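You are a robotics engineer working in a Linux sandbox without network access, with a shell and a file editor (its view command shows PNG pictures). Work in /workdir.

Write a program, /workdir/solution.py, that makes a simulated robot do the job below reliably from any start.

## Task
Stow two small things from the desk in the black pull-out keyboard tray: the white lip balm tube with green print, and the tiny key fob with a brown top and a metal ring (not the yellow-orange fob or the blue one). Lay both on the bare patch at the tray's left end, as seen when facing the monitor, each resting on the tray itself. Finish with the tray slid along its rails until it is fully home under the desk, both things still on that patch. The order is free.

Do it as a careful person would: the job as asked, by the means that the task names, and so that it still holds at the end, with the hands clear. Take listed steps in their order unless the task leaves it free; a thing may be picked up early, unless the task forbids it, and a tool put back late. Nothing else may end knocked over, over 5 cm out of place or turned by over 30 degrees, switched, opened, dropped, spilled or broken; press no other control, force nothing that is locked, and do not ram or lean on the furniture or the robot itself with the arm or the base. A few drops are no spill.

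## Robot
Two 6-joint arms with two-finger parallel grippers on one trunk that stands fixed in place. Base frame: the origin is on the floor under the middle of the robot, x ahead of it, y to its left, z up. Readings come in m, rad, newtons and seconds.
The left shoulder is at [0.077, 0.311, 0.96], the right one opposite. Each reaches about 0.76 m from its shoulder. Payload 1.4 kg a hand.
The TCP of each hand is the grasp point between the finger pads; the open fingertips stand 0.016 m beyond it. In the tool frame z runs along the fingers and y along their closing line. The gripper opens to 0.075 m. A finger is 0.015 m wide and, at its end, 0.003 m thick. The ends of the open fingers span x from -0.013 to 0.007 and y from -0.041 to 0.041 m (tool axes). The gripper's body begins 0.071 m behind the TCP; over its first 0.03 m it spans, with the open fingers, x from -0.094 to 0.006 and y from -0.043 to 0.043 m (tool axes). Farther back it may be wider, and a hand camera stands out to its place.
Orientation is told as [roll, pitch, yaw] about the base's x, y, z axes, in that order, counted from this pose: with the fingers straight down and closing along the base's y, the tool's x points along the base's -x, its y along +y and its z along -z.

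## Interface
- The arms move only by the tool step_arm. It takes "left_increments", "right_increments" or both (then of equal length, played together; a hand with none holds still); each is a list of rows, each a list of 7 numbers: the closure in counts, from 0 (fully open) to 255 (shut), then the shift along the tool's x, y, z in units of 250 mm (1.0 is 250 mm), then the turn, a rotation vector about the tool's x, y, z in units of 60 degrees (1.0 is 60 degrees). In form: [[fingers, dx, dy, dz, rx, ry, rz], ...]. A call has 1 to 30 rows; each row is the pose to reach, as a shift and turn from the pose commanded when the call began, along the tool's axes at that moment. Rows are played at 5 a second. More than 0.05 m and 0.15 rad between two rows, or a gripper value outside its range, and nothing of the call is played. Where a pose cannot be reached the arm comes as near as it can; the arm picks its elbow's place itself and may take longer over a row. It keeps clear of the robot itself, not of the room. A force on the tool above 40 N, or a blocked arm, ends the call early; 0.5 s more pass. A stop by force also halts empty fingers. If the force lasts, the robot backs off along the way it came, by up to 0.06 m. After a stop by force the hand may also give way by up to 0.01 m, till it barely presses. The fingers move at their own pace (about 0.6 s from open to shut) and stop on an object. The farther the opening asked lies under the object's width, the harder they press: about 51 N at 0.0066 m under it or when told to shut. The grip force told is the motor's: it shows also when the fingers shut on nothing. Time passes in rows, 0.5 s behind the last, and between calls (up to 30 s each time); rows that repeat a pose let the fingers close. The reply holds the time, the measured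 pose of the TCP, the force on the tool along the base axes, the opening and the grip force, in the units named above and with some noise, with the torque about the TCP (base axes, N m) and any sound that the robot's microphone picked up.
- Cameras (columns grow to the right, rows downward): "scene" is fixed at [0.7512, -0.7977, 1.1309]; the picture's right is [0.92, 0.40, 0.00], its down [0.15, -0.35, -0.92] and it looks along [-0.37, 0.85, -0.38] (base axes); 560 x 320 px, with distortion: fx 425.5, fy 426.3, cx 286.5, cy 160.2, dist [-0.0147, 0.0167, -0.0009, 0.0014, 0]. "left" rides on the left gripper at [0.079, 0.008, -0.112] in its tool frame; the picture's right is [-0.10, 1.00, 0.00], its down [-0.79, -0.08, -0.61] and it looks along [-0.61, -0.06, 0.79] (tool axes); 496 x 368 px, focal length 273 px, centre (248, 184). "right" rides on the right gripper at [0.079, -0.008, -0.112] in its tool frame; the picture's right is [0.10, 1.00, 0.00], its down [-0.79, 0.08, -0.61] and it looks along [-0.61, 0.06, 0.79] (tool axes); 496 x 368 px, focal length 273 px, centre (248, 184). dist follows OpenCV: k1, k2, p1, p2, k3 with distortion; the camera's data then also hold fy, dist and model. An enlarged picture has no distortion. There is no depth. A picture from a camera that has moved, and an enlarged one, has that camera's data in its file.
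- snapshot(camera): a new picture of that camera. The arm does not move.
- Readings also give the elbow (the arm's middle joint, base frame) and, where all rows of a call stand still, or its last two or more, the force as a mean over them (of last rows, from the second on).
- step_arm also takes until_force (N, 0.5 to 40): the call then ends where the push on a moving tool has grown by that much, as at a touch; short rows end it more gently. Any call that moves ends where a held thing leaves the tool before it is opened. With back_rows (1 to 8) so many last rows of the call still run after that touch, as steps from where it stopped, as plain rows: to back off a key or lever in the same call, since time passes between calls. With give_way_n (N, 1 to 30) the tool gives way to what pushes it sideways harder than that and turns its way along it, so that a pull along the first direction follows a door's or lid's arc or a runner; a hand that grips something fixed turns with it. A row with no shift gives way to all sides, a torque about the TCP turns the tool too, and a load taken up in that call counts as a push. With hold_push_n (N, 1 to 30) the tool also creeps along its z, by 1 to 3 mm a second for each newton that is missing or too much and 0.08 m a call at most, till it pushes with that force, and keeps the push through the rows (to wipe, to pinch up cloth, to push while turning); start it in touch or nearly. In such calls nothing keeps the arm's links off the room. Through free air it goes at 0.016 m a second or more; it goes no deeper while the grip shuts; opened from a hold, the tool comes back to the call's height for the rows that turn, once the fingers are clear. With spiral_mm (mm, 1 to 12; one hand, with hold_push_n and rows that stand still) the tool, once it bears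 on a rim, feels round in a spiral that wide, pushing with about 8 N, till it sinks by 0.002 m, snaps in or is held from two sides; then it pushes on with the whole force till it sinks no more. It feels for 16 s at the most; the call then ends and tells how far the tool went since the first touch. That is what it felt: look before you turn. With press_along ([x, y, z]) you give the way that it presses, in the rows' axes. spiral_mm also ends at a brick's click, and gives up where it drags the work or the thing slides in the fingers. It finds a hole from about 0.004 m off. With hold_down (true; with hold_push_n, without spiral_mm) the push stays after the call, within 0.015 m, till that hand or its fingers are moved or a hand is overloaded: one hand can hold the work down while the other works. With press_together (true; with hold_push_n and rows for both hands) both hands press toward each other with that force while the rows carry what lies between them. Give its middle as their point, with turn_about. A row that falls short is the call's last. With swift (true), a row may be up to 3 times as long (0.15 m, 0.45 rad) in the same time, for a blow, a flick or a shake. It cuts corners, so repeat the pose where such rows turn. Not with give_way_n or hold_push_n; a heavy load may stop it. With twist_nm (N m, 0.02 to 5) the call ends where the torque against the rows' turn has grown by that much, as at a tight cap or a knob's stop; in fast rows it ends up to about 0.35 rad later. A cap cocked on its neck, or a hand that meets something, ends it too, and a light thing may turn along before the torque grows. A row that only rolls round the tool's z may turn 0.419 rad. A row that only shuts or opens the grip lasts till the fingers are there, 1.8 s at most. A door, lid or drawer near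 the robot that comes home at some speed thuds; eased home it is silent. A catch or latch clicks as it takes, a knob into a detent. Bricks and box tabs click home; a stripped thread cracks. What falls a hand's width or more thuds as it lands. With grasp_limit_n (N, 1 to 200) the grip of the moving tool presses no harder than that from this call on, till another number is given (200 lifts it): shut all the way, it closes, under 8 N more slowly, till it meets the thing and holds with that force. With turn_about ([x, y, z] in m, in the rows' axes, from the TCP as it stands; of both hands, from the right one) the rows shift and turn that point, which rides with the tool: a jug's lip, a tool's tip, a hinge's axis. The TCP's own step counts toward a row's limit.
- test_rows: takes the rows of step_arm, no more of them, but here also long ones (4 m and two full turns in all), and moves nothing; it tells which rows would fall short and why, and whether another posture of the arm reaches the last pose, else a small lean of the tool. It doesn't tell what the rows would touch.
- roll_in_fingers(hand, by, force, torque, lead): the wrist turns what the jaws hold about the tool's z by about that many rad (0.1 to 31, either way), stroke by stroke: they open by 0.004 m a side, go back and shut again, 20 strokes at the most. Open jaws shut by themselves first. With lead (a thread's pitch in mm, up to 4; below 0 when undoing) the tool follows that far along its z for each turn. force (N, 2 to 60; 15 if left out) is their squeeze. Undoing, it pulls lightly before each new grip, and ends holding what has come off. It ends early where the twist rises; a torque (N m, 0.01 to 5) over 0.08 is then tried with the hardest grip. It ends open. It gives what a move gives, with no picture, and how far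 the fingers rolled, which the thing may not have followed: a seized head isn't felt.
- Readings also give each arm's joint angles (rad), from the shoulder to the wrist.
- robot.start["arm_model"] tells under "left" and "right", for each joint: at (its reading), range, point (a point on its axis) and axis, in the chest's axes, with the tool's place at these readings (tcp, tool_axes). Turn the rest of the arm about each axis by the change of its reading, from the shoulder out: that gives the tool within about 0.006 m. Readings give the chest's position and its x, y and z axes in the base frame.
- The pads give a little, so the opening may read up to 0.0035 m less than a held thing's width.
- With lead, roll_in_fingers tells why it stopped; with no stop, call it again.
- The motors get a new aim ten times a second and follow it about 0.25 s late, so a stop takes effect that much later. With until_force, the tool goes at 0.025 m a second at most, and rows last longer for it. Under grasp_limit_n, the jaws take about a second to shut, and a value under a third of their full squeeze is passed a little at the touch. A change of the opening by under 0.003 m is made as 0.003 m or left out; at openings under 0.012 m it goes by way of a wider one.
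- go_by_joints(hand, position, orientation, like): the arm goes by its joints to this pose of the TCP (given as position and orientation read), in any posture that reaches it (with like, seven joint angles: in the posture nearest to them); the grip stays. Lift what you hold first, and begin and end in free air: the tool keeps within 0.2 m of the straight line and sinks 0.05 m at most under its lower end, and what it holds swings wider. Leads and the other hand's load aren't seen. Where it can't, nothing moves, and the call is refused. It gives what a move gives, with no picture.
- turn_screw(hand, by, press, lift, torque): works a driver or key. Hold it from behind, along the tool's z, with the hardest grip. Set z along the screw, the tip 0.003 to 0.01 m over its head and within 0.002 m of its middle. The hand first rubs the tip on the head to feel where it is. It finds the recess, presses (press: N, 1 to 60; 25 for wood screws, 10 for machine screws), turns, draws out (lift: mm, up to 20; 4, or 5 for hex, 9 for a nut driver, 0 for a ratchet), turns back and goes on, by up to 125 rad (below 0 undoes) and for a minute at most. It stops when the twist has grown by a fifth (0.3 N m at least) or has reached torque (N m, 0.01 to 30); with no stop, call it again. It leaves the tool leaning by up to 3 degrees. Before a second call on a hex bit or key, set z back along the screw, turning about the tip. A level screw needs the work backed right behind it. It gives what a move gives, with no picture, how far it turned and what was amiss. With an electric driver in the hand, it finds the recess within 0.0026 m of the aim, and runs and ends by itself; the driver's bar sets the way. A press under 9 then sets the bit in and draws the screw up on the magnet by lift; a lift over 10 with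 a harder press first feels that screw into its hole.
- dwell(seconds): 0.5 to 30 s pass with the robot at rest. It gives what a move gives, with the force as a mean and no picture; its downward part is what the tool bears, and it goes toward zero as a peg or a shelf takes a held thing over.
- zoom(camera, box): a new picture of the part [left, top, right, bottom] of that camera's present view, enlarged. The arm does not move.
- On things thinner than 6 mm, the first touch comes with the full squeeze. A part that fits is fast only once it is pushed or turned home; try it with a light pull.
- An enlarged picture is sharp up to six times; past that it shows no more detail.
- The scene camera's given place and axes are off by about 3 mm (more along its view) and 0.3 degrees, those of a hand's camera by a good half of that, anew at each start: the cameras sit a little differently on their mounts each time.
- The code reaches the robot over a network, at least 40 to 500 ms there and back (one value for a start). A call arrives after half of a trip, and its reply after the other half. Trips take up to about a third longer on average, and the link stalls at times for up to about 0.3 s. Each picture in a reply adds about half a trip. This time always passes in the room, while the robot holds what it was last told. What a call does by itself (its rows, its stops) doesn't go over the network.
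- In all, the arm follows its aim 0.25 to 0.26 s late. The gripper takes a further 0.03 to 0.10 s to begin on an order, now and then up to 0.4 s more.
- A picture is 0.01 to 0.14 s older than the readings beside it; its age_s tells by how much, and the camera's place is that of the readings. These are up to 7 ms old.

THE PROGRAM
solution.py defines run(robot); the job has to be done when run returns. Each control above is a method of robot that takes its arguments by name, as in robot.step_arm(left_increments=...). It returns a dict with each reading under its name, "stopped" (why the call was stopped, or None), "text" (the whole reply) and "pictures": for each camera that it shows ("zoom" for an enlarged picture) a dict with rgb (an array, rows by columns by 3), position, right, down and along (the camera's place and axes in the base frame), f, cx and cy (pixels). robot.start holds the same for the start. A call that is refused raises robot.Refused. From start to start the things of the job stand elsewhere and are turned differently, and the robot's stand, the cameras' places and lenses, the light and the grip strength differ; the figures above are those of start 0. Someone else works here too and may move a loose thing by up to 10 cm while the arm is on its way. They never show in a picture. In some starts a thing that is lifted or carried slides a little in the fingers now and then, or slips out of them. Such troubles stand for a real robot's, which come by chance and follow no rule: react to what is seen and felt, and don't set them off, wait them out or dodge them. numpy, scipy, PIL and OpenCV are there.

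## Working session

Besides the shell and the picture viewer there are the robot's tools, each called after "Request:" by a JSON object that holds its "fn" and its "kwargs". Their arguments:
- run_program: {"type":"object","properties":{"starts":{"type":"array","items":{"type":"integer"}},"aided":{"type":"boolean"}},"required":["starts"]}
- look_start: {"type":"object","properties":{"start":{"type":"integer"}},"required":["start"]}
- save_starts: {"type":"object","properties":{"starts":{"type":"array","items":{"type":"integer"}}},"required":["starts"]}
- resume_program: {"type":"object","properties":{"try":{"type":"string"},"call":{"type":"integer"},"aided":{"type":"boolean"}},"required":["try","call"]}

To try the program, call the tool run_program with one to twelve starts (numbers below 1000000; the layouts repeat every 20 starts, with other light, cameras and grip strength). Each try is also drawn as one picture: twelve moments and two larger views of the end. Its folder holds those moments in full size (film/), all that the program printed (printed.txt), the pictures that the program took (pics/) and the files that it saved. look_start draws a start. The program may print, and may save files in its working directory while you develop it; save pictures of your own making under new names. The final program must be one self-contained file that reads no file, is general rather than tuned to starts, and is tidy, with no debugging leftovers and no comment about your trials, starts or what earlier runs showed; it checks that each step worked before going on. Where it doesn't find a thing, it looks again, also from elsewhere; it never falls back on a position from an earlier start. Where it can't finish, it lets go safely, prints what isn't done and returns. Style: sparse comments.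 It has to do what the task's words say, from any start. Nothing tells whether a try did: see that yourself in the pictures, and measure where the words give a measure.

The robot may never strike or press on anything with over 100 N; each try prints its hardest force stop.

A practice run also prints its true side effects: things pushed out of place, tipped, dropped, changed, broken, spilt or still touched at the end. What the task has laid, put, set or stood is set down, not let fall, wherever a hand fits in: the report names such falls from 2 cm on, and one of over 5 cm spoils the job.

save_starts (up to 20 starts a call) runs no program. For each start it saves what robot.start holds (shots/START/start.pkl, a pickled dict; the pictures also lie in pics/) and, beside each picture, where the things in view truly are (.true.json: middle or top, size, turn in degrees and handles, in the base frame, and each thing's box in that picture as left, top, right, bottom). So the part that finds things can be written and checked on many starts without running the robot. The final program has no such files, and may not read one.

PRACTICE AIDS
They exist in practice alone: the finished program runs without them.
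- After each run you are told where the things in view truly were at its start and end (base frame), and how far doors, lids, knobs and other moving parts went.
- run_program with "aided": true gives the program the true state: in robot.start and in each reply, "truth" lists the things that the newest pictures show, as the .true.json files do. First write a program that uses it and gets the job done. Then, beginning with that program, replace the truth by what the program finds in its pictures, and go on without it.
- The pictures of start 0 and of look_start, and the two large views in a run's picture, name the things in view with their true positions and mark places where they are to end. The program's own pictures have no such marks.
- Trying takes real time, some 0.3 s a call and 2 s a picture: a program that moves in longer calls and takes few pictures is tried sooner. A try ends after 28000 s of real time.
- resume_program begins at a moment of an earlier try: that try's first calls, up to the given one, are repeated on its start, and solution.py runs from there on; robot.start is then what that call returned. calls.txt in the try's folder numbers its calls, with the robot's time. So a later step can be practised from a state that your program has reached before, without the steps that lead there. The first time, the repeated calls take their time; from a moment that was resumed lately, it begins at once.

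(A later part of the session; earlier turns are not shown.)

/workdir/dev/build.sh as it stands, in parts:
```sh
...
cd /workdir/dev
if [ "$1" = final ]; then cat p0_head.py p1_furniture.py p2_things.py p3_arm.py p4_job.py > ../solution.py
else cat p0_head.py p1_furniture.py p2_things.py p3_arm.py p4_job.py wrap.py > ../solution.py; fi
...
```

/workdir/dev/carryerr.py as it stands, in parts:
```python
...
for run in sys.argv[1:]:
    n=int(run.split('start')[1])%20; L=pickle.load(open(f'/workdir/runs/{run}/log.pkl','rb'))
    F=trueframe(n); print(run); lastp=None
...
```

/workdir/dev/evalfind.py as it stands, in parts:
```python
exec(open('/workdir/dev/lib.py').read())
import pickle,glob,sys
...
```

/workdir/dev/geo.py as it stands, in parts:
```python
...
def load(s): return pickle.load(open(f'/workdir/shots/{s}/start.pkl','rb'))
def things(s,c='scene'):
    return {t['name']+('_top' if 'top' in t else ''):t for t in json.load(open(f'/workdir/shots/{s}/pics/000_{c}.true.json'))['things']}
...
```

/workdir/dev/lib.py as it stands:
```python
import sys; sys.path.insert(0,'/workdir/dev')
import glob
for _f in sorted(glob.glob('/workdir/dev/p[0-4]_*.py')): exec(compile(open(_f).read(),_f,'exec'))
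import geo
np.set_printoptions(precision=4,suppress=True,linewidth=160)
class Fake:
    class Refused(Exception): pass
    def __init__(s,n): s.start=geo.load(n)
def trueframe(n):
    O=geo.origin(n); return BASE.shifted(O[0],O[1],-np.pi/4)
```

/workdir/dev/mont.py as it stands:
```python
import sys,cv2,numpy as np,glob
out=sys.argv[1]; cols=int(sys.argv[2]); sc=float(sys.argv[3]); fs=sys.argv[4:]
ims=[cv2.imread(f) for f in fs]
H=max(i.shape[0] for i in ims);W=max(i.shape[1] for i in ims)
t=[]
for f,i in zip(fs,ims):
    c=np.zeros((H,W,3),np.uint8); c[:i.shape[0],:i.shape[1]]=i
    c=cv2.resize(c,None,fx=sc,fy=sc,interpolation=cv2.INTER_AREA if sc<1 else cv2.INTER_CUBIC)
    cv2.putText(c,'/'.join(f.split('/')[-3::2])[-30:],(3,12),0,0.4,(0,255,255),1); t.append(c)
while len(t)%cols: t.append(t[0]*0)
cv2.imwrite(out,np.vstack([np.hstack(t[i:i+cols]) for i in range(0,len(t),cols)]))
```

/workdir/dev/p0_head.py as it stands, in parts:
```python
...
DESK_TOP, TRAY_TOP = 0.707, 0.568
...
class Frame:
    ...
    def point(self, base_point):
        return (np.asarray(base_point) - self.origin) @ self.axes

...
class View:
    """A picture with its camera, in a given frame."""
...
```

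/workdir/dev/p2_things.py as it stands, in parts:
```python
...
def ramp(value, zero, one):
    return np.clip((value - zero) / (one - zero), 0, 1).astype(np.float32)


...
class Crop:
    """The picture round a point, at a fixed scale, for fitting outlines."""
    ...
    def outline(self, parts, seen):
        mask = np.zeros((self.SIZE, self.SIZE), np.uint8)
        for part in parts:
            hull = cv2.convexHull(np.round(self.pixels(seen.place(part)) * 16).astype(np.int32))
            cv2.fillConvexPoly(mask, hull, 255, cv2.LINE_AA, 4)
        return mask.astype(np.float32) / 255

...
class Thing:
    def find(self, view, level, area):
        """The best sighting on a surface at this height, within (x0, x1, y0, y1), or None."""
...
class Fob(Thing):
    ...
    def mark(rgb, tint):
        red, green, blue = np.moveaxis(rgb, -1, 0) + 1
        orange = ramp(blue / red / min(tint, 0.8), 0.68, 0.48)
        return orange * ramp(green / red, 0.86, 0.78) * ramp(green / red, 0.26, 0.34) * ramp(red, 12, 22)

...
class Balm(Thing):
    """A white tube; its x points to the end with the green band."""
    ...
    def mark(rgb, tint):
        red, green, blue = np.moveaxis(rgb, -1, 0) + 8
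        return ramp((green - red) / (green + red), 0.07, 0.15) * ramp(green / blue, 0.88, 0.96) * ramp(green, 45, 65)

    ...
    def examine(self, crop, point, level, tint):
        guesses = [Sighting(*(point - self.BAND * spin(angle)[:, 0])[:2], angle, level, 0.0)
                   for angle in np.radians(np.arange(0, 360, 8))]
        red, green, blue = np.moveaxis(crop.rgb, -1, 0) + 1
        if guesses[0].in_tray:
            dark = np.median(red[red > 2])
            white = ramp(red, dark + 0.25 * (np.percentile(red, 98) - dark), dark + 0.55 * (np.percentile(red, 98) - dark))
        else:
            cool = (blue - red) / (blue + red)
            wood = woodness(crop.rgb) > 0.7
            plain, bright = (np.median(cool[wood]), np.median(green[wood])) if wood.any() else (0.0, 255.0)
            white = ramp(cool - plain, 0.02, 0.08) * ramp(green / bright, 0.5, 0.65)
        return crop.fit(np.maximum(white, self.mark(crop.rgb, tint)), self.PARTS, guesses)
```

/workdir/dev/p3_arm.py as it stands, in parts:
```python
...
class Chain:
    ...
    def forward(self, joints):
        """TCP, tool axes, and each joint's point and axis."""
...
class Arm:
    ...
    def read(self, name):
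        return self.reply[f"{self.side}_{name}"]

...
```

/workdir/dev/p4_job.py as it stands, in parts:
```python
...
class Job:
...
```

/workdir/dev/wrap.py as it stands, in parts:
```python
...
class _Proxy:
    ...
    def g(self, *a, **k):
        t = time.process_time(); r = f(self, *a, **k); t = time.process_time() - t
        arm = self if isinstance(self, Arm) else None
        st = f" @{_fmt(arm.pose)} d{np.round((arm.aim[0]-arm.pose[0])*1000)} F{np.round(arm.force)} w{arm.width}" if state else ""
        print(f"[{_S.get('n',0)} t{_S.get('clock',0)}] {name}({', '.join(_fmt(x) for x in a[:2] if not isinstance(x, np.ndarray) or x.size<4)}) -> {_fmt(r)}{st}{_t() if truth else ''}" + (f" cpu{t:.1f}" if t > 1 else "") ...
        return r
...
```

```bash
cd /workdir; grep -v "push \[" runs/009_start5/trace.txt | cut -c1-235
```

```text
[1 t4.2] travel([ 0.0442 -0.3774  0.97  ](46,-0,-0)) -> True @[ 0.0426 -0.3789  0.9674](45,-1,0) d[2. 2. 3.] F[-1.  0. -1.] w0.0751
[2 t8.6] travel([-0.03  -0.11   0.635](91,5,16)) -> True @[-0.0272 -0.1098  0.6409](91,5,17) d[-3. -0. -6.] F[-7.  1.  2.] w0.0751
find_tray [ 0.0274 -0.0345] (0.9244940876960754, np.float64(-0.03275441340273702), np.float64(-0.16144721345909419), np.float64(-0.017453292519943295))
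[4 t10.4] travel([-0.03  -0.11   0.635](92,5,24)) -> True @[-0.0267 -0.1105  0.6434](92,4,25) d[-3.  1. -8.] F[ 3. -1. -0.] w0.0751
find_tray [ 0.0001 -0.003 ] (0.8370874524116516, np.float64(-0.059579987693608186), np.float64(-0.13006248891763414), np.float64(0.03490658503988659))
[5 t10.4] locate_tray() -> None
[6 t12.2] set_opening(0.042) -> True @[-0.027  -0.1075  0.6431](92,4,25) d[-3.  1. -8.] F[-1.  0.  2.] w0.0421 |fob [-0.2465  0.1683  0.712 ] yaw 144 tilt 3
[7 t16.1] travel([-0.2   0.04  0.85](70,15,-0)) -> True @[-0.2014  0.0376  0.8439](70,14,-1) d[1. 2. 6.] F[ 2. -1. -1.] w0.0421
[8 t16.1] spot(key fob, view) -> S(-0.2172 0.1438 142 lv0.7070 sc0.88 su0.09) |fob [-0.245   0.1528  0.72  ] yaw 144 tilt 3 |balm [-0.1876  0.1567  0.715 ] yaw 92 tilt 90
[8 t16.1] spot(lip balm, view) -> S(-0.1557 0.1517 90 lv0.7070 sc0.94 su1.00) |fob [-0.245   0.1528  0.72  ] yaw 144 tilt 3 |balm [-0.1876  0.1567  0.715 ] yaw 92 tilt 90
[8 t16.1] search(key fob) -> S(-0.2172 0.1438 142 lv0.7070 sc0.88 su0.09)
[10 t24.4] travel([-0.2308  0.1542  0.801 ](-38,20,0)) -> True @[-0.229   0.1543  0.8044](-37,20,-1) d[-2. -0. -3.] F[-1. -1. -0.] w0.0421
[11 t24.4] spot(key fob, view) -> S(-0.2225 0.1497 142 lv0.7070 sc0.82 su0.19) |fob [-0.245   0.1528  0.72  ] yaw 144 tilt 3 |balm [-0.1876  0.1567  0.715 ] yaw 92 tilt 90
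[12 t26.2] travel([-0.2258  0.1522  0.7573](-38,20,-0)) -> True @[-0.2248  0.1539  0.762 ](-38,20,-0) d[-1. -2. -5.] F[-1. -0.  2.] w0.0421
[13 t26.2] spot(key fob, view) -> S(-0.2259 0.1452 140 lv0.7070 sc0.86 su0.19) |fob [-0.245   0.1528  0.72  ] yaw 144 tilt 3 |balm [-0.1876  0.1567  0.715 ] yaw 92 tilt 90
[13 t26.2] hover(key fob, S(-0.2172 0.1438 142 lv0.7070 sc0.88 su0.09)) -> S(-0.2259 0.1452 140 lv0.7070 sc0.86 su0.19)
[15 t28.7] settle([-0.2259  0.1452  0.736 ](-40,20,0)) -> True @[-0.2275  0.1447  0.7349](-40,20,1) d[-1. -2. -4.] F[-2. -1.  2.] w0.0421
[23 t35.7] touch_down(0.695) -> 0.7140160678435349 @[-0.228   0.1447  0.7212](-40,20,1) d[-0. -2. -6.] F[-2. -1.  4.] w0.0418 |fob [-0.245   0.1528  0.72  ] yaw 144 tilt 3 |balm [-0.1876  0.1567  0.715 ] yaw 92 tilt 90
[27 t39.2] settle([-0.2355  0.148   0.7292](-40,20,0)) -> True @[-0.2341  0.1476  0.7303](-40,20,-0) d[0. 2. 3.] F[ 5.  2. -2.] w0.0421
[37 t48.0] touch_down(0.695) -> 0.713671335453592 @[-0.2307  0.1493  0.721 ](-41,21,-1) d[-3.  1. -9.] F[-2. -2.  4.] w0.0418 |fob [-0.245   0.1528  0.72  ] yaw 144 tilt 3 |balm [-0.1876  0.1567  0.715 ] yaw 92 tilt 90
[38 t48.0] straddle(key fob, S(-0.2259 0.1452 140 lv0.7070 sc0.86 su0.19)) -> S(-0.2356 0.1489 138 lv0.7137 sc0.82 su0.19) |fob [-0.245   0.1528  0.72  ] yaw 144 tilt 3 |balm [-0.1876  0.1567  0.715 ] yaw 92 tilt 90
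[39 t51.2] set_opening(0.0) -> True @[-0.2268  0.1518  0.7206](-41,21,-2) d[-7. -2. -9.] F[-1. -1.  3.] w0.0146 |fob [-0.2373  0.1592  0.72  ] yaw 141 tilt 3 |balm [-0.1876  0.1567  0.715 ] yaw 92 tilt 90
[39 t51.2] pick(key fob) -> (array([[ 0.9352,  0.    , -0.3541],
       [ 0.006 , -0.9999,  0.0159],
        cpu1.1
[39 t51.2] plan_place(key fob) -> [0.009 0.02  0.575](-0,44,-8) cpu4.3
[41 t61.2] travel([-0.015  0.108  0.772](-0,44,-8), (-0.39, -0.02, 0.108, 0.3, 0.7669999999999999, 0.7969999999999999)) -> True @[-0.0152  0.1091  0.7766](-0,44,-8) d[ 0. -1. -5.] F[-10.  -2.   3.] w0.0146
[44 t66.8] settle([0.009 0.02  0.609](-0,44,-8), 0.003) -> True @[0.0117 0.0195 0.6106](0,44,-8) d[-3.  1. -7.] F[-3.  1.  2.] w0.0146
[44 t66.8] carry([0.009 0.02  0.575](-0,44,-8)) -> True
[50 t72.1] touch_down(0.5559999999999999) -> 0.5956654408356484 @[0.0179 0.0192 0.6034](0,45,-8) d[-10.   2. -10.] F[ 7. -0. -1.] w0.0146 |fob [0.0049 0.0418 0.586 ] yaw -173 tilt 19
[51 t74.2] set_opening(0.042) -> True @[0.0145 0.0213 0.6009](0,45,-8) d[-6. -0. -7.] F[-6. -0.  4.] w0.0424 |fob [0.0063 0.0433 0.581 ] yaw -179 tilt 3
[52 t76.1] let_go() -> None |fob [0.0063 0.0433 0.581 ] yaw -179 tilt 3
[53 t77.0] travel([0.0084 0.0208 0.6539](0,44,-8)) -> True @[0.0059 0.0217 0.6447](0,43,-8) d[ 3. -1.  9.] F[ 6. -0. -4.] w0.0424
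[54 t77.0] spot(key fob, view) -> S(0.0178 0.0207 179 lv0.5957 sc0.89 su0.23) |fob [0.0063 0.0433 0.581 ] yaw -179 tilt 3
[54 t77.0] check(key fob) -> None |fob [0.0063 0.0433 0.581 ] yaw -179 tilt 3
[56 t85.5] travel([-0.1558  0.1413  0.8029](90,12,0)) -> True @[-0.1553  0.1408  0.8073](89,12,1) d[-0.  0. -4.] F[-5. -2. -1.] w0.0424 cpu1.2
[57 t85.5] spot(lip balm, view) -> S(-0.1693 0.1522 89 lv0.7070 sc0.97 su1.00) |fob [0.0063 0.0433 0.581 ] yaw -179 tilt 3 |balm [-0.1876  0.1567  0.715 ] yaw 92 tilt 90
[58 t87.3] travel([-0.1693  0.1497  0.7577](89,12,0)) -> True @[-0.1657  0.151   0.7652](90,13,1) d[-4. -1. -7.] F[1. 0. 2.] w0.0424
[59 t87.3] spot(lip balm, view) -> S(-0.1728 0.1515 89 lv0.7070 sc0.96 su1.00) |fob [0.0063 0.0433 0.581 ] yaw -179 tilt 3 |balm [-0.1876  0.1567  0.715 ] yaw 92 tilt 90
[59 t87.3] hover(lip balm, S(-0.1557 0.1517 90 lv0.7070 sc0.94 su1.00)) -> S(-0.1728 0.1515 89 lv0.7070 sc0.96 su1.00) cpu1.7
[61 t90.0] settle([-0.1728  0.1515  0.736 ](89,12,-0)) -> True @[-0.1733  0.1497  0.7354](89,12,-0) d[-3.  0. -7.] F[3. 1. 0.] w0.0424
[70 t97.9] touch_down(0.695) -> 0.7121159768403118 @[-0.1722  0.1505  0.7191](89,12,0) d[ -4.  -0. -10.] F[ 0. -0.  4.] w0.0424 |fob [0.0063 0.0433 0.581 ] yaw -179 tilt 3 |balm [-0.1876  0.1567  0.715 ] yaw 92 tilt 90
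[71 t97.9] straddle(lip balm, S(-0.1728 0.1515 89 lv0.7070 sc0.96 su1.00)) -> S(-0.1771 0.1465 89 lv0.7121 sc0.99 su1.00) |fob [0.0063 0.0433 0.581 ] yaw -179 tilt 3 |balm [-0.1876  0.1567  0.715 ] yaw 92 tilt 90
[72 t101.0] set_opening(0.0) -> True @[-0.1716  0.1502  0.7188](89,12,0) d[-5. -0. -9.] F[-3. -1.  2.] w0.0154 |fob [0.0063 0.0433 0.581 ] yaw -179 tilt 3 |balm [-0.1821  0.157   0.715 ] yaw 91 tilt 90
[72 t101.0] pick(lip balm) -> (array([[-0.9789, -0.    , -0.2045],
       [-0.    ,  1.    ,  0.    ],
        cpu2.0
[72 t101.0] plan_place(lip balm) -> [-0.0183 -0.0259  0.575 ](100,12,28)
[74 t106.4] travel([-0.015  0.108  0.772](100,12,28), (-0.39, -0.02, 0.108, 0.3, 0.7669999999999999, 0.7969999999999999)) -> True @[-0.0158  0.1095  0.7772](100,12,28) d[ 1. -2. -5.] F[-12.  -1.   1.] w0.0154
[77 t112.5] settle([-0.0183 -0.0259  0.609 ](100,12,28), 0.003) -> True @[-0.0177 -0.0261  0.6097](100,12,28) d[-1.  1. -5.] F[-6.  0.  3.] w0.0154
[77 t112.5] carry([-0.0183 -0.0259  0.575 ](100,12,28)) -> True
[85 t119.6] touch_down(0.5559999999999999) -> 0.5860291614652419 @[-0.0145 -0.0261  0.5966](100,12,28) d[-4.  1. -8.] F[3. 0. 1.] w0.0154 |fob [0.0063 0.0433 0.581 ] yaw -179 tilt 3 |balm [-0.0265 -0.0036  0.5785] yaw 97 tilt 94
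[86 t121.7] set_opening(0.042) -> True @[-0.0012 -0.0265  0.604 ](101,11,32) d[-17.   2. -15.] F[ 7. -1. -0.] w0.0418 |fob [0.0063 0.0433 0.581 ] yaw -179 tilt 3 |balm [-0.0189 -0.0027  0.576 ] yaw 95 tilt 89
[87 t123.8] let_go() -> None |fob [0.0063 0.0433 0.581 ] yaw -179 tilt 3 |balm [-0.0189 -0.0027  0.576 ] yaw 95 tilt 89
[88 t124.6] travel([-0.0186 -0.0247  0.657 ](100,12,28)) -> True @[-0.0202 -0.024   0.6486](101,12,28) d[ 2. -1.  8.] F[ 7. -1. -4.] w0.0418
[89 t124.6] spot(lip balm, view) -> S(0.0007 -0.0258 94 lv0.5860 sc0.97 su1.00) |fob [0.0063 0.0433 0.581 ] yaw -179 tilt 3 |balm [-0.0189 -0.0027  0.576 ] yaw 95 tilt 89
[89 t124.6] check(lip balm) -> None |fob [0.0063 0.0433 0.581 ] yaw -179 tilt 3 |balm [-0.0189 -0.0027  0.576 ] yaw 95 tilt 89
[90 t131.0] travel([0.0084 0.0208 0.6539](0,44,-8)) -> True @[0.0107 0.0191 0.6615](1,44,-8) d[-2.  2. -8.] F[-1. -0.  3.] w0.0418
[91 t131.0] spot(key fob, view) -> S(0.0181 0.0226 180 lv0.5957 sc0.88 su0.15) |fob [0.0063 0.0433 0.581 ] yaw -179 tilt 3 |balm [-0.0189 -0.0027  0.576 ] yaw 95 tilt 89
[91 t131.0] check(key fob) -> None |fob [0.0063 0.0433 0.581 ] yaw -179 tilt 3 |balm [-0.0189 -0.0027  0.576 ] yaw 95 tilt 89
[92 t136.4] travel([-0.27  0.02  0.88](70,10,-0)) -> True @[-0.2683  0.0203  0.8775](69,10,-1) d[-2. -0.  2.] F[ 5. -0.  0.] w0.0418
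[93 t141.8] set_opening(0.0) -> True @[ 0.0441 -0.3778  0.9702](45,-0,0) d[ 0.  0. -0.] F[0. 0. 0.] w0.0 |fob [0.0063 0.0433 0.581 ] yaw -179 tilt 3 |balm [-0.0189 -0.0027  0.576 ] yaw 95 tilt 89
[94 t146.8] travel([ 0.025 -0.098  0.673](90,45,-0), (-0.05, 0.3, -0.35, -0.05, 0.7, 1.0)) -> True @[ 0.0266 -0.0997  0.6747](90,45,0) d[-2.  2. -2.] F[ 0. -1.  4.] w0.0
[95 t148.3] settle([ 0.025 -0.098  0.613](90,45,-0), 0.003) -> True @[ 0.0267 -0.0992  0.6159](90,45,0) d[-2.  1. -3.] F[-0. -0.  6.] w0.0
[114 t165.0] touch_down(0.563) -> 0.5619739417795707 @[ 0.027  -0.0971  0.569 ](90,46,0) d[-2. -1. -5.] F[-0. -2.  5.] w0.0 |fob [0.0063 0.0433 0.581 ] yaw -179 tilt 3 |balm [-0.0189 -0.0027  0.576 ] yaw 95 tilt 89
[115 t166.5] feel_tray() -> 0.5569999999999999
[118 t171.2] settle([ 0.06  -0.153  0.557](90,48,-0)) -> True @[ 0.0596 -0.1527  0.5565](90,48,-0) d[-0. -1. -2.] F[-0.  0.  3.] w0.0
   !! 150 ['stopped in row 7 (right hand): the force on the tool passed its limit at 40 N (the readings are from after the stop); the commanded pose is now the measured one']
[150 t234.1] push(<function Job.plan_push.<locals>.<lambda> at 0x7fa2f98d7c40>, 0.5569999999999999) -> True
Done: the key fob and the lip balm lie on the patch, and the tray is home.
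```

```bash
cd /workdir; python - <<'E'
import pickle,cv2,numpy as np
def pic(run,i,name):
    L=pickle.load(open(f'runs/{run}/log.pkl','rb')); p=list(L[i][2]['pictures'].values())[0]
    cv2.imwrite(f'v/{name}.png',p['rgb'][...,::-1])
pic('009_start11',50,'a');pic('009_start11',52,'b');pic('009_start11',66,'c');pic('009_start19',56,'d');pic('009_start19',58,'e');pic('009_start2',7,'f')
E
python dev/mont.py v/m.png 3 0.8 v/{a,b,c,d,e,f}.png
```

```text
(no output)
```

View /workdir/v/m.png

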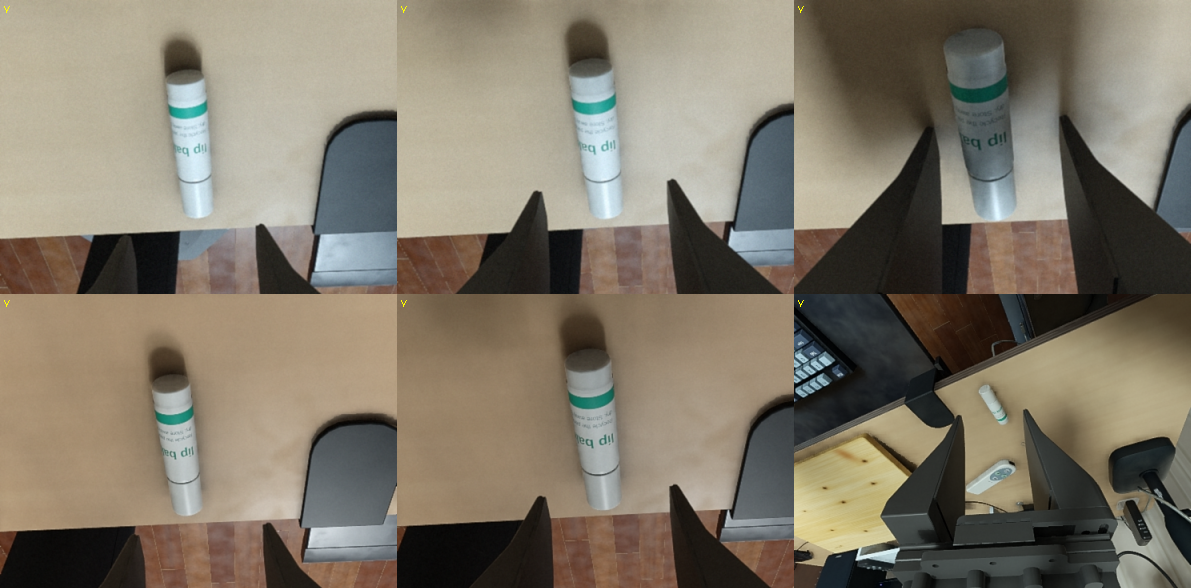

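```bash
cd /workdir; cat dev/evalfind.py; cat > dev/showbalm.py <<'E'
exec(open('/workdir/dev/lib.py').read())
import pickle
tiles=[]
fit=Crop.fit; got=[]
def spy(self,m,parts,g):
    s=fit(self,m,parts,g); got.append((self,m,s)); return s
Crop.fit=spy
for a in sys.argv[1:]:
    run,i=a.split(':'); i=int(i); L=pickle.load(open(f'/workdir/runs/{run}/log.pkl','rb')); F=Frame(*L[i][3])
    v=View(list(L[i][2]['pictures'].values())[0],F); got.clear()
    th=Balm(); lv=DESK_TOP if v.position[2]>.77 else TRAY_TOP+.01
    th.find(v,lv,(-1,1,-1,1))
    if not got: print(a,'no seed'); continue
    crop,m,s=max(got,key=lambda g:g[2].score)
    a1=np.clip(crop.rgb,0,255).astype(np.uint8); a2=np.repeat((m*255).astype(np.uint8)[...,None],3,-1)
    a2[...,2]=(crop.outline(th.PARTS,s)*255).astype(np.uint8); print(a,s)
    tiles.append(np.hstack([a1,a2]))
while len(tiles)%3: tiles.append(tiles[0]*0)
cv2.imwrite('/workdir/v/m.png',np.vstack([np.hstack(tiles[i:i+3]) for i in range(0,len(tiles),3)])[...,::-1])
E
python dev/showbalm.py 009_start11:50 009_start11:52 009_start11:66 009_start19:56 009_start19:58 009_start19:59
```

```text
exec(open('/workdir/dev/lib.py').read())
import pickle,glob,sys
from multiprocessing import Pool
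def T(tr,name):
    for x in tr or []:
        if x['name']==name and 'centre' in x: return x
def one(run):
    n=int(run.split('start')[1])%20; L=pickle.load(open(run+'/log.pkl','rb')); F=trueframe(n); out=[]; last={}
    for i,(nm,kw,r,fr) in enumerate(L):
        for k in ("brown key fob's button",'lip balm','brown key fob'):
            if T(r.get('truth'),k) is not None: last[k]=T(r['truth'],k)
        if nm not in('snapshot','zoom'): continue
        pic=list(r['pictures'].values())[0]; v=View(pic,F)
        for th,k in((Fob(),"brown key fob's button"),(Balm(),'lip balm')):
            if k not in last: continue
            p=F.point(last[k]['centre'])
            for lv,area in((DESK_TOP,DESK_AREA),(TRAY_TOP,TRAY_AREA)):
                cands=[]; ex=th.examine
                def spy(*a): cands.append(ex(*a)); return cands[-1]
                th.examine=spy; th.find(v,lv,area); del th.examine
                for s in cands:
                    da=round(np.degrees(wrap(s.angle-np.radians(last['brown key fob']['yaw']-45)))) if th.name=='key fob' and 'brown key fob' in last else 0
                    if s.score>0.35: out.append((run[-11:],i,th.name,lv,round(float(s.score),2),da,round(float(s.sureness),3),int(1000*np.linalg.norm(s.middle-p)),s.xy.round(3)))
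    return out
if __name__=='__main__':
    runs=[r for a in sys.argv[1:] for r in glob.glob(a) if glob.glob(r+'/log.pkl')]
    res=sum(Pool(2).map(one,runs),[])
    for nm in('key fob','lip balm'):
        for lv in(DESK_TOP,TRAY_TOP):
            t=[x for x in res if x[2]==nm and x[3]==lv and x[7]<76]; f=[x for x in res if x[2]==nm and x[3]==lv and x[7]>=76]
            if t: print(nm,lv,'true',len(t),'score pct',np.percentile([x[4] for x in t],[0,5,20,50]),'sure',np.percentile([x[6] for x in t if abs(x[5])<35],[0,5,20,50]))
            for x in [x for x in t if abs(x[5])>20][:12]: print('   dir',x)
            for x in sorted(t,key=lambda x:x[4])[:4]: print('   low',x)
            for x in sorted(f,key=lambda x:-x[4])[:4]: print('   false',x)
009_start11:50 Sighting(x=np.float64(-0.17319710907439825), y=np.float64(0.14337014026908865), angle=np.float64(1.6409027971001502), level=0.707, score=np.float32(0.78344595), sureness=1.0)
009_start11:52 Sighting(x=np.float64(-0.17240997611283773), y=np.float64(0.14092902001202204), angle=np.float64(1.6376668171268947), level=0.707, score=np.float32(0.77170396), sureness=1.0)
009_start11:66 Sighting(x=np.float64(-0.1706260444555958), y=np.float64(0.1390504309560579), angle=np.float64(1.747743059735111), level=0.707, score=np.float32(0.38284993), sureness=1.0)
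009_start19:56 Sighting(x=np.float64(-0.1716918457351045), y=np.float64(0.13646686492952576), angle=np.float64(1.6072744709732656), level=0.707, score=np.float32(0.78323793), sureness=1.0)
009_start19:58 Sighting(x=np.float64(-0.16981981445722152), y=np.float64(0.1326008611143111), angle=np.float64(1.6481074956839077), level=0.707, score=np.float32(0.6859329), sureness=1.0)
009_start19:59 Sighting(x=np.float64(-0.17034761142929442), y=np.float64(0.13355134410542704), angle=np.float64(1.6275110189408981), level=0.707, score=np.float32(0.68254566), sureness=1.0)
```

View /workdir/v/m.png

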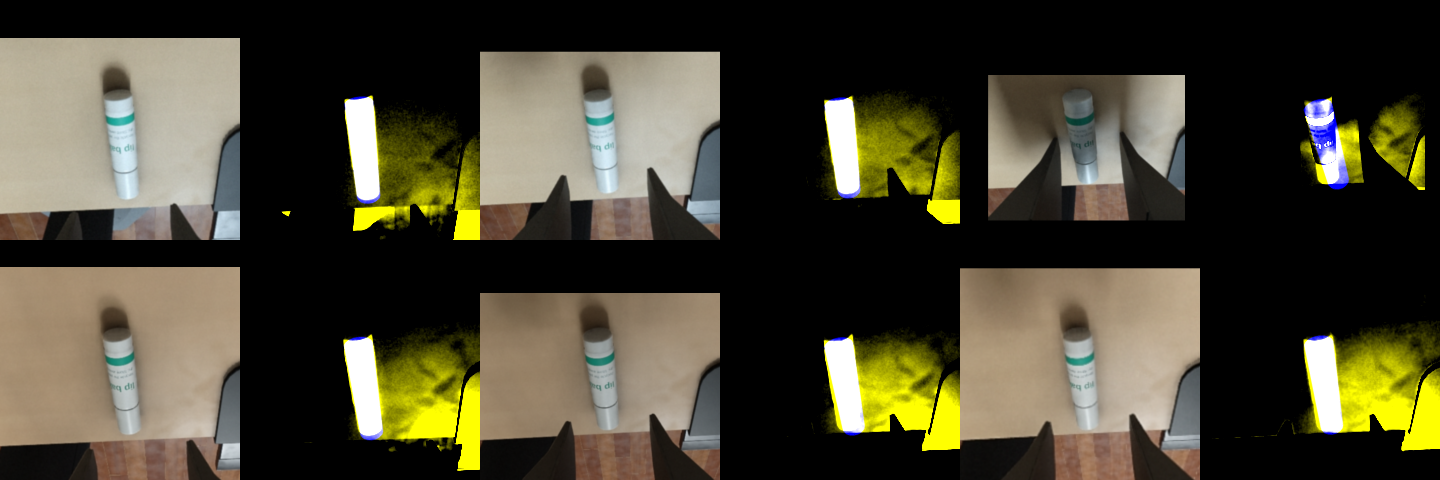

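```bash
cd /workdir/dev; python - <<'E'
s=open('p2_things.py').read()
old=s[s.index("            cool = (blue - red) / (blue + red)\n"):s.index("        return crop.fit(np.maximum(white")]
new='''            lit = ramp(green / np.percentile(green, 90), 0.25, 0.33)
            cool = (blue - red) / (blue + red)
            close = (np.hypot(*np.indices(cool.shape) - crop.SIZE / 2) < 38) & (lit > 0.5) & (self.mark(crop.rgb, tint) < 0.1)
            wood, tube = np.percentile(cool[close], [25, 85]) if close.any() else (0.0, 1.0)
            white = lit * ramp((cool - wood) / max(tube - wood, 0.06), 0.4, 0.75)
'''
s=s.replace(old,new)
open('p2_things.py','w').write(s)
E
cd ..; python dev/showbalm.py 009_start11:50 009_start11:52 009_start11:66 009_start19:56 009_start19:58 009_start5:71 | cut -c1-200; python dev/evalfind.py 'runs/009*' 'runs/007*'
```

```text
009_start11:50 Sighting(x=np.float64(-0.17326039299348484), y=np.float64(0.14333312979441826), angle=np.float64(1.6390990719499692), level=0.707, score=np.float32(0.8688919), sureness=1.0)
009_start11:52 Sighting(x=np.float64(-0.17260175649750994), y=np.float64(0.14096510484737135), angle=np.float64(1.634166445036734), level=0.707, score=np.float32(0.91017294), sureness=1.0)
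009_start11:66 Sighting(x=np.float64(-0.17421252832279452), y=np.float64(0.14442156154105748), angle=np.float64(1.6379792365741692), level=0.707, score=np.float32(0.6806865), sureness=1.0)
009_start19:56 Sighting(x=np.float64(-0.17195683550219068), y=np.float64(0.1364537852033356), angle=np.float64(1.5981092015266167), level=0.707, score=np.float32(0.9128291), sureness=1.0)
009_start19:58 Sighting(x=np.float64(-0.1713610678985977), y=np.float64(0.13197731661264536), angle=np.float64(1.5996335567939082), level=0.707, score=np.float32(0.91076773), sureness=1.0)
009_start5:71 Sighting(x=np.float64(-0.17703377228314243), y=np.float64(0.1498055679205969), angle=np.float64(1.5570815258762838), level=0.707, score=np.float32(0.96220833), sureness=1.0)
key fob 0.707 true 98 score pct [0.63  0.7   0.794 0.875] sure [0.009  0.0272 0.0902 0.169 ]
   dir ('009_start16', 8, 'key fob', 0.707, 0.74, 21, 0.105, 58, array([-0.333,  0.205]))
   dir ('009_start16', 30, 'key fob', 0.707, 0.72, 73, 0.136, 10, array([-0.36,  0.25]))
   dir ('009_start16', 42, 'key fob', 0.707, 0.73, -109, 0.002, 12, array([-0.358,  0.247]))
   dir ('009_start16', 64, 'key fob', 0.707, 0.73, 70, 0.189, 11, array([-0.36 ,  0.253]))
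   dir ('009_start16', 77, 'key fob', 0.707, 0.72, 65, 0.055, 17, array([-0.355,  0.247]))
   dir ('009_start16', 88, 'key fob', 0.707, 0.7, -118, 0.008, 19, array([-0.354,  0.246]))
   dir ('009_start16', 111, 'key fob', 0.707, 0.73, 67, 0.08, 10, array([-0.359,  0.257]))
   dir ('/009_start2', 39, 'key fob', 0.707, 0.83, 90, 0.014, 7, array([-0.202,  0.258]))
   dir ('007_start16', 10, 'key fob', 0.707, 0.73, 24, 0.084, 64, array([-0.33,  0.2 ]))
   dir ('007_start16', 17, 'key fob', 0.707, 0.73, 22, 0.068, 65, array([-0.329,  0.2  ]))
   dir ('007_start16', 22, 'key fob', 0.707, 0.82, -93, 0.034, 18, array([-0.367,  0.27 ]))
   dir ('007_start16', 24, 'key fob', 0.707, 0.63, 22, 0.238, 48, array([-0.35 ,  0.297]))
   low ('007_start16', 24, 'key fob', 0.707, 0.63, 22, 0.238, 48, array([-0.35 ,  0.297]))
   low ('009_start11', 6, 'key fob', 0.707, 0.69, -10, 0.059, 16, array([-0.304,  0.245]))
   low ('009_start16', 88, 'key fob', 0.707, 0.7, -118, 0.008, 19, array([-0.354,  0.246]))
   low ('009_start16', 128, 'key fob', 0.707, 0.7, -7, 0.154, 57, array([-0.353,  0.323]))
   false ('/007_start3', 9, 'key fob', 0.707, 0.43, 147, 0.052, 145, array([-0.46,  0.26]))
key fob 0.568 true 114 score pct [0.43   0.7695 0.85   0.935 ] sure [0.017 0.058 0.126 0.219]
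   dir ('/009_start5', 54, 'key fob', 0.568, 0.78, 51, 0.141, 68, array([ 0.09 , -0.002]))
   dir ('/009_start5', 91, 'key fob', 0.568, 0.85, 61, 0.055, 57, array([0.08 , 0.001]))
   dir ('/007_start3', 69, 'key fob', 0.568, 0.43, -36, 0.03, 12, array([0.028, 0.003]))
   dir ('/007_start3', 71, 'key fob', 0.568, 0.44, -36, 0.046, 12, array([0.028, 0.003]))
   dir ('/007_start0', 56, 'key fob', 0.568, 0.87, 173, 0.015, 24, array([ 0.038, -0.059]))
   dir ('/007_start0', 58, 'key fob', 0.568, 0.8, 91, 0.034, 28, array([ 0.038, -0.063]))
   dir ('/007_start0', 68, 'key fob', 0.568, 0.92, 76, 0.006, 28, array([ 0.04 , -0.061]))
   dir ('/007_start0', 72, 'key fob', 0.568, 0.9, 73, 0.012, 31, array([ 0.043, -0.063]))
   dir ('/007_start0', 80, 'key fob', 0.568, 0.87, 82, 0.0, 25, array([ 0.038, -0.059]))
   dir ('/007_start0', 84, 'key fob', 0.568, 0.91, 75, 0.018, 27, array([ 0.039, -0.061]))
   dir ('/007_start0', 88, 'key fob', 0.568, 0.91, 73, 0.018, 26, array([ 0.038, -0.061]))
   dir ('/007_start0', 97, 'key fob', 0.568, 0.83, 81, 0.002, 26, array([ 0.039, -0.06 ]))
   low ('/007_start3', 69, 'key fob', 0.568, 0.43, -36, 0.03, 12, array([0.028, 0.003]))
   low ('/007_start3', 71, 'key fob', 0.568, 0.44, -36, 0.046, 12, array([0.028, 0.003]))
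   low ('/007_start2', 67, 'key fob', 0.568, 0.59, 1, 0.081, 11, array([ 0.005, -0.022]))
   low ('/007_start2', 69, 'key fob', 0.568, 0.59, 0, 0.073, 11, array([ 0.005, -0.022]))
lip balm 0.707 true 89 score pct [0.68 0.82 0.86 0.96] sure [1. 1. 1. 1.]
   low ('/009_start5', 13, 'lip balm', 0.707, 0.68, 0, 1.0, 37, array([-0.137,  0.119]))
   low ('009_start11', 66, 'lip balm', 0.707, 0.68, 0, 1.0, 7, array([-0.167,  0.133]))
   low ('/007_start5', 13, 'lip balm', 0.707, 0.72, 0, 1.0, 36, array([-0.137,  0.121]))
   low ('/007_start2', 11, 'lip balm', 0.707, 0.82, 0, 1.0, 10, array([-0.159,  0.146]))
   false ('/009_start2', 39, 'lip balm', 0.707, 0.54, 0, 1.0, 189, array([-0.089,  0.311]))
   false ('/009_start2', 13, 'lip balm', 0.707, 0.52, 0, 1.0, 183, array([-0.111,  0.314]))
   false ('/009_start2', 27, 'lip balm', 0.707, 0.52, 0, 1.0, 190, array([-0.087,  0.312]))
   false ('/007_start2', 22, 'lip balm', 0.707, 0.52, 0, 1.0, 189, array([-0.089,  0.312]))
lip balm 0.568 true 30 score pct [0.37   0.5115 0.67   0.95  ] sure [1. 1. 1. 1.]
   low ('/009_start1', 102, 'lip balm', 0.568, 0.37, 0, 1.0, 19, array([-0.006, -0.021]))
   low ('007_start11', 76, 'lip balm', 0.568, 0.48, 0, 1.0, 33, array([-0.011, -0.063]))
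   low ('009_start11', 117, 'lip balm', 0.568, 0.55, 0, 1.0, 25, array([-0.003, -0.056]))
   low ('009_start11', 117, 'lip balm', 0.568, 0.56, 0, 1.0, 26, array([-0.002, -0.056]))
   false ('/009_start5', 11, 'lip balm', 0.568, 0.66, 0, 1.0, 229, array([0.   , 0.073]))
   false ('/007_start5', 11, 'lip balm', 0.568, 0.65, 0, 1.0, 223, array([-0.003,  0.086]))
   false ('/007_start5', 11, 'lip balm', 0.568, 0.65, 0, 1.0, 223, array([-0.003,  0.086]))
```

View /workdir/v/m.png

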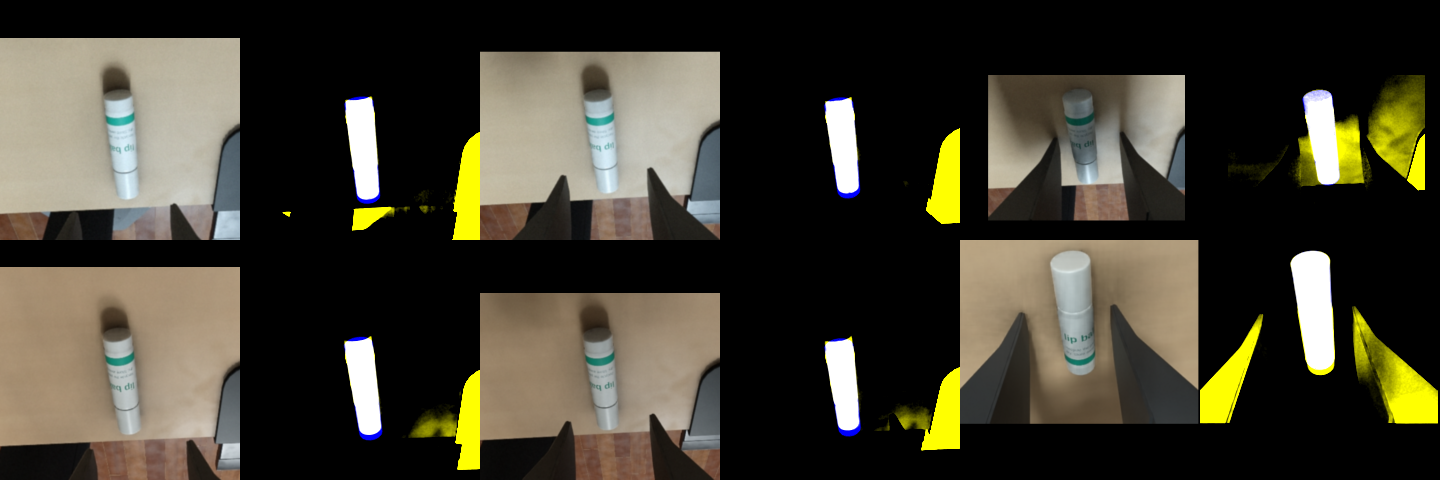

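```bash
cd /workdir; python - <<'E'
exec(open('/workdir/dev/lib.py').read())
seen={}
for n in range(20):
    f=trueframe(n)
    for c in ('scene','left','right'):
        for k,t in geo.things(n,c).items():
            if ('micro' in k or 'pop' in k or 'speaker' in k or 'fob' in k or 'desk' in k) and k not in seen:
                seen[k]=1; print(k,f.point(t.get('centre',t.get('top'))).round(3),{a:b for a,b in t.items() if a in('size','yaw','tilt')})
j=Job(Fake(0)); a=j.left
q=np.array([[0,1,0,1.5,0,np.pi/2,0]]); tcp,rot,pts,ax=a.chain.forward(q); print((pts[0]-tcp[0])@rot[0])
E
python dev/mont.py v/m.png 2 1.2 runs/009_start16/film/*{03,04,05,06}*.png 2>&1 | tail -1; ls runs/009_start16/film
```

```text
brown key fob [-0.345  0.144  0.712] {'size': [0.038, 0.035, 0.012], 'yaw': 57.0, 'tilt': 3}
microphone boom wing knob [-0.406  0.416  0.979] {}
microphone boom swivel [-0.377  0.415  0.977] {}
microphone boom [-0.368  0.446  1.003] {}
brown key fob's button [-0.359  0.153  0.72 ] {}
microphone stand [-0.372  0.441  0.834] {'size': [0.114, 0.184, 0.254], 'yaw': -45.0, 'tilt': 0}
left speaker grille [-0.139  0.486  0.849] {'size': [0.143, 0.012, 0.231], 'yaw': -44.0, 'tilt': 0}
microphone lead loop [-0.409  0.606  0.995] {}
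microphone [-0.359  0.654  1.02 ] {}
pop filter [-0.298  0.652  1.032] {}
[[ 0.3198 -0.     -0.4832]
 [ 0.2793 -0.0001 -0.504 ]
 [ 0.2793 -0.0001 -0.504 ]
 [ 0.0159 -0.     -0.4853]
 [-0.0441 -0.     -0.2403]
 [-0.0835  0.     -0.1662]
 [-0.044  -0.     -0.131 ]]
00_0s.png
01_24s.png
02_37s.png
03_55s.png
04_77s.png
05_94s.png
06_105s.png
07_126s.png
08_152s.png
09_182s.png
10_205s.png
11_236s.png
```

```bash
cd /workdir; python dev/mont.py v/m.png 2 1.0 runs/009_start16/film/{02_37s,03_55s,07_126s,09_182s}.png; python -c "
import cv2; print(cv2.imread('/workdir/v/m.png').shape)"
```

```text
(800, 1280, 3)
```

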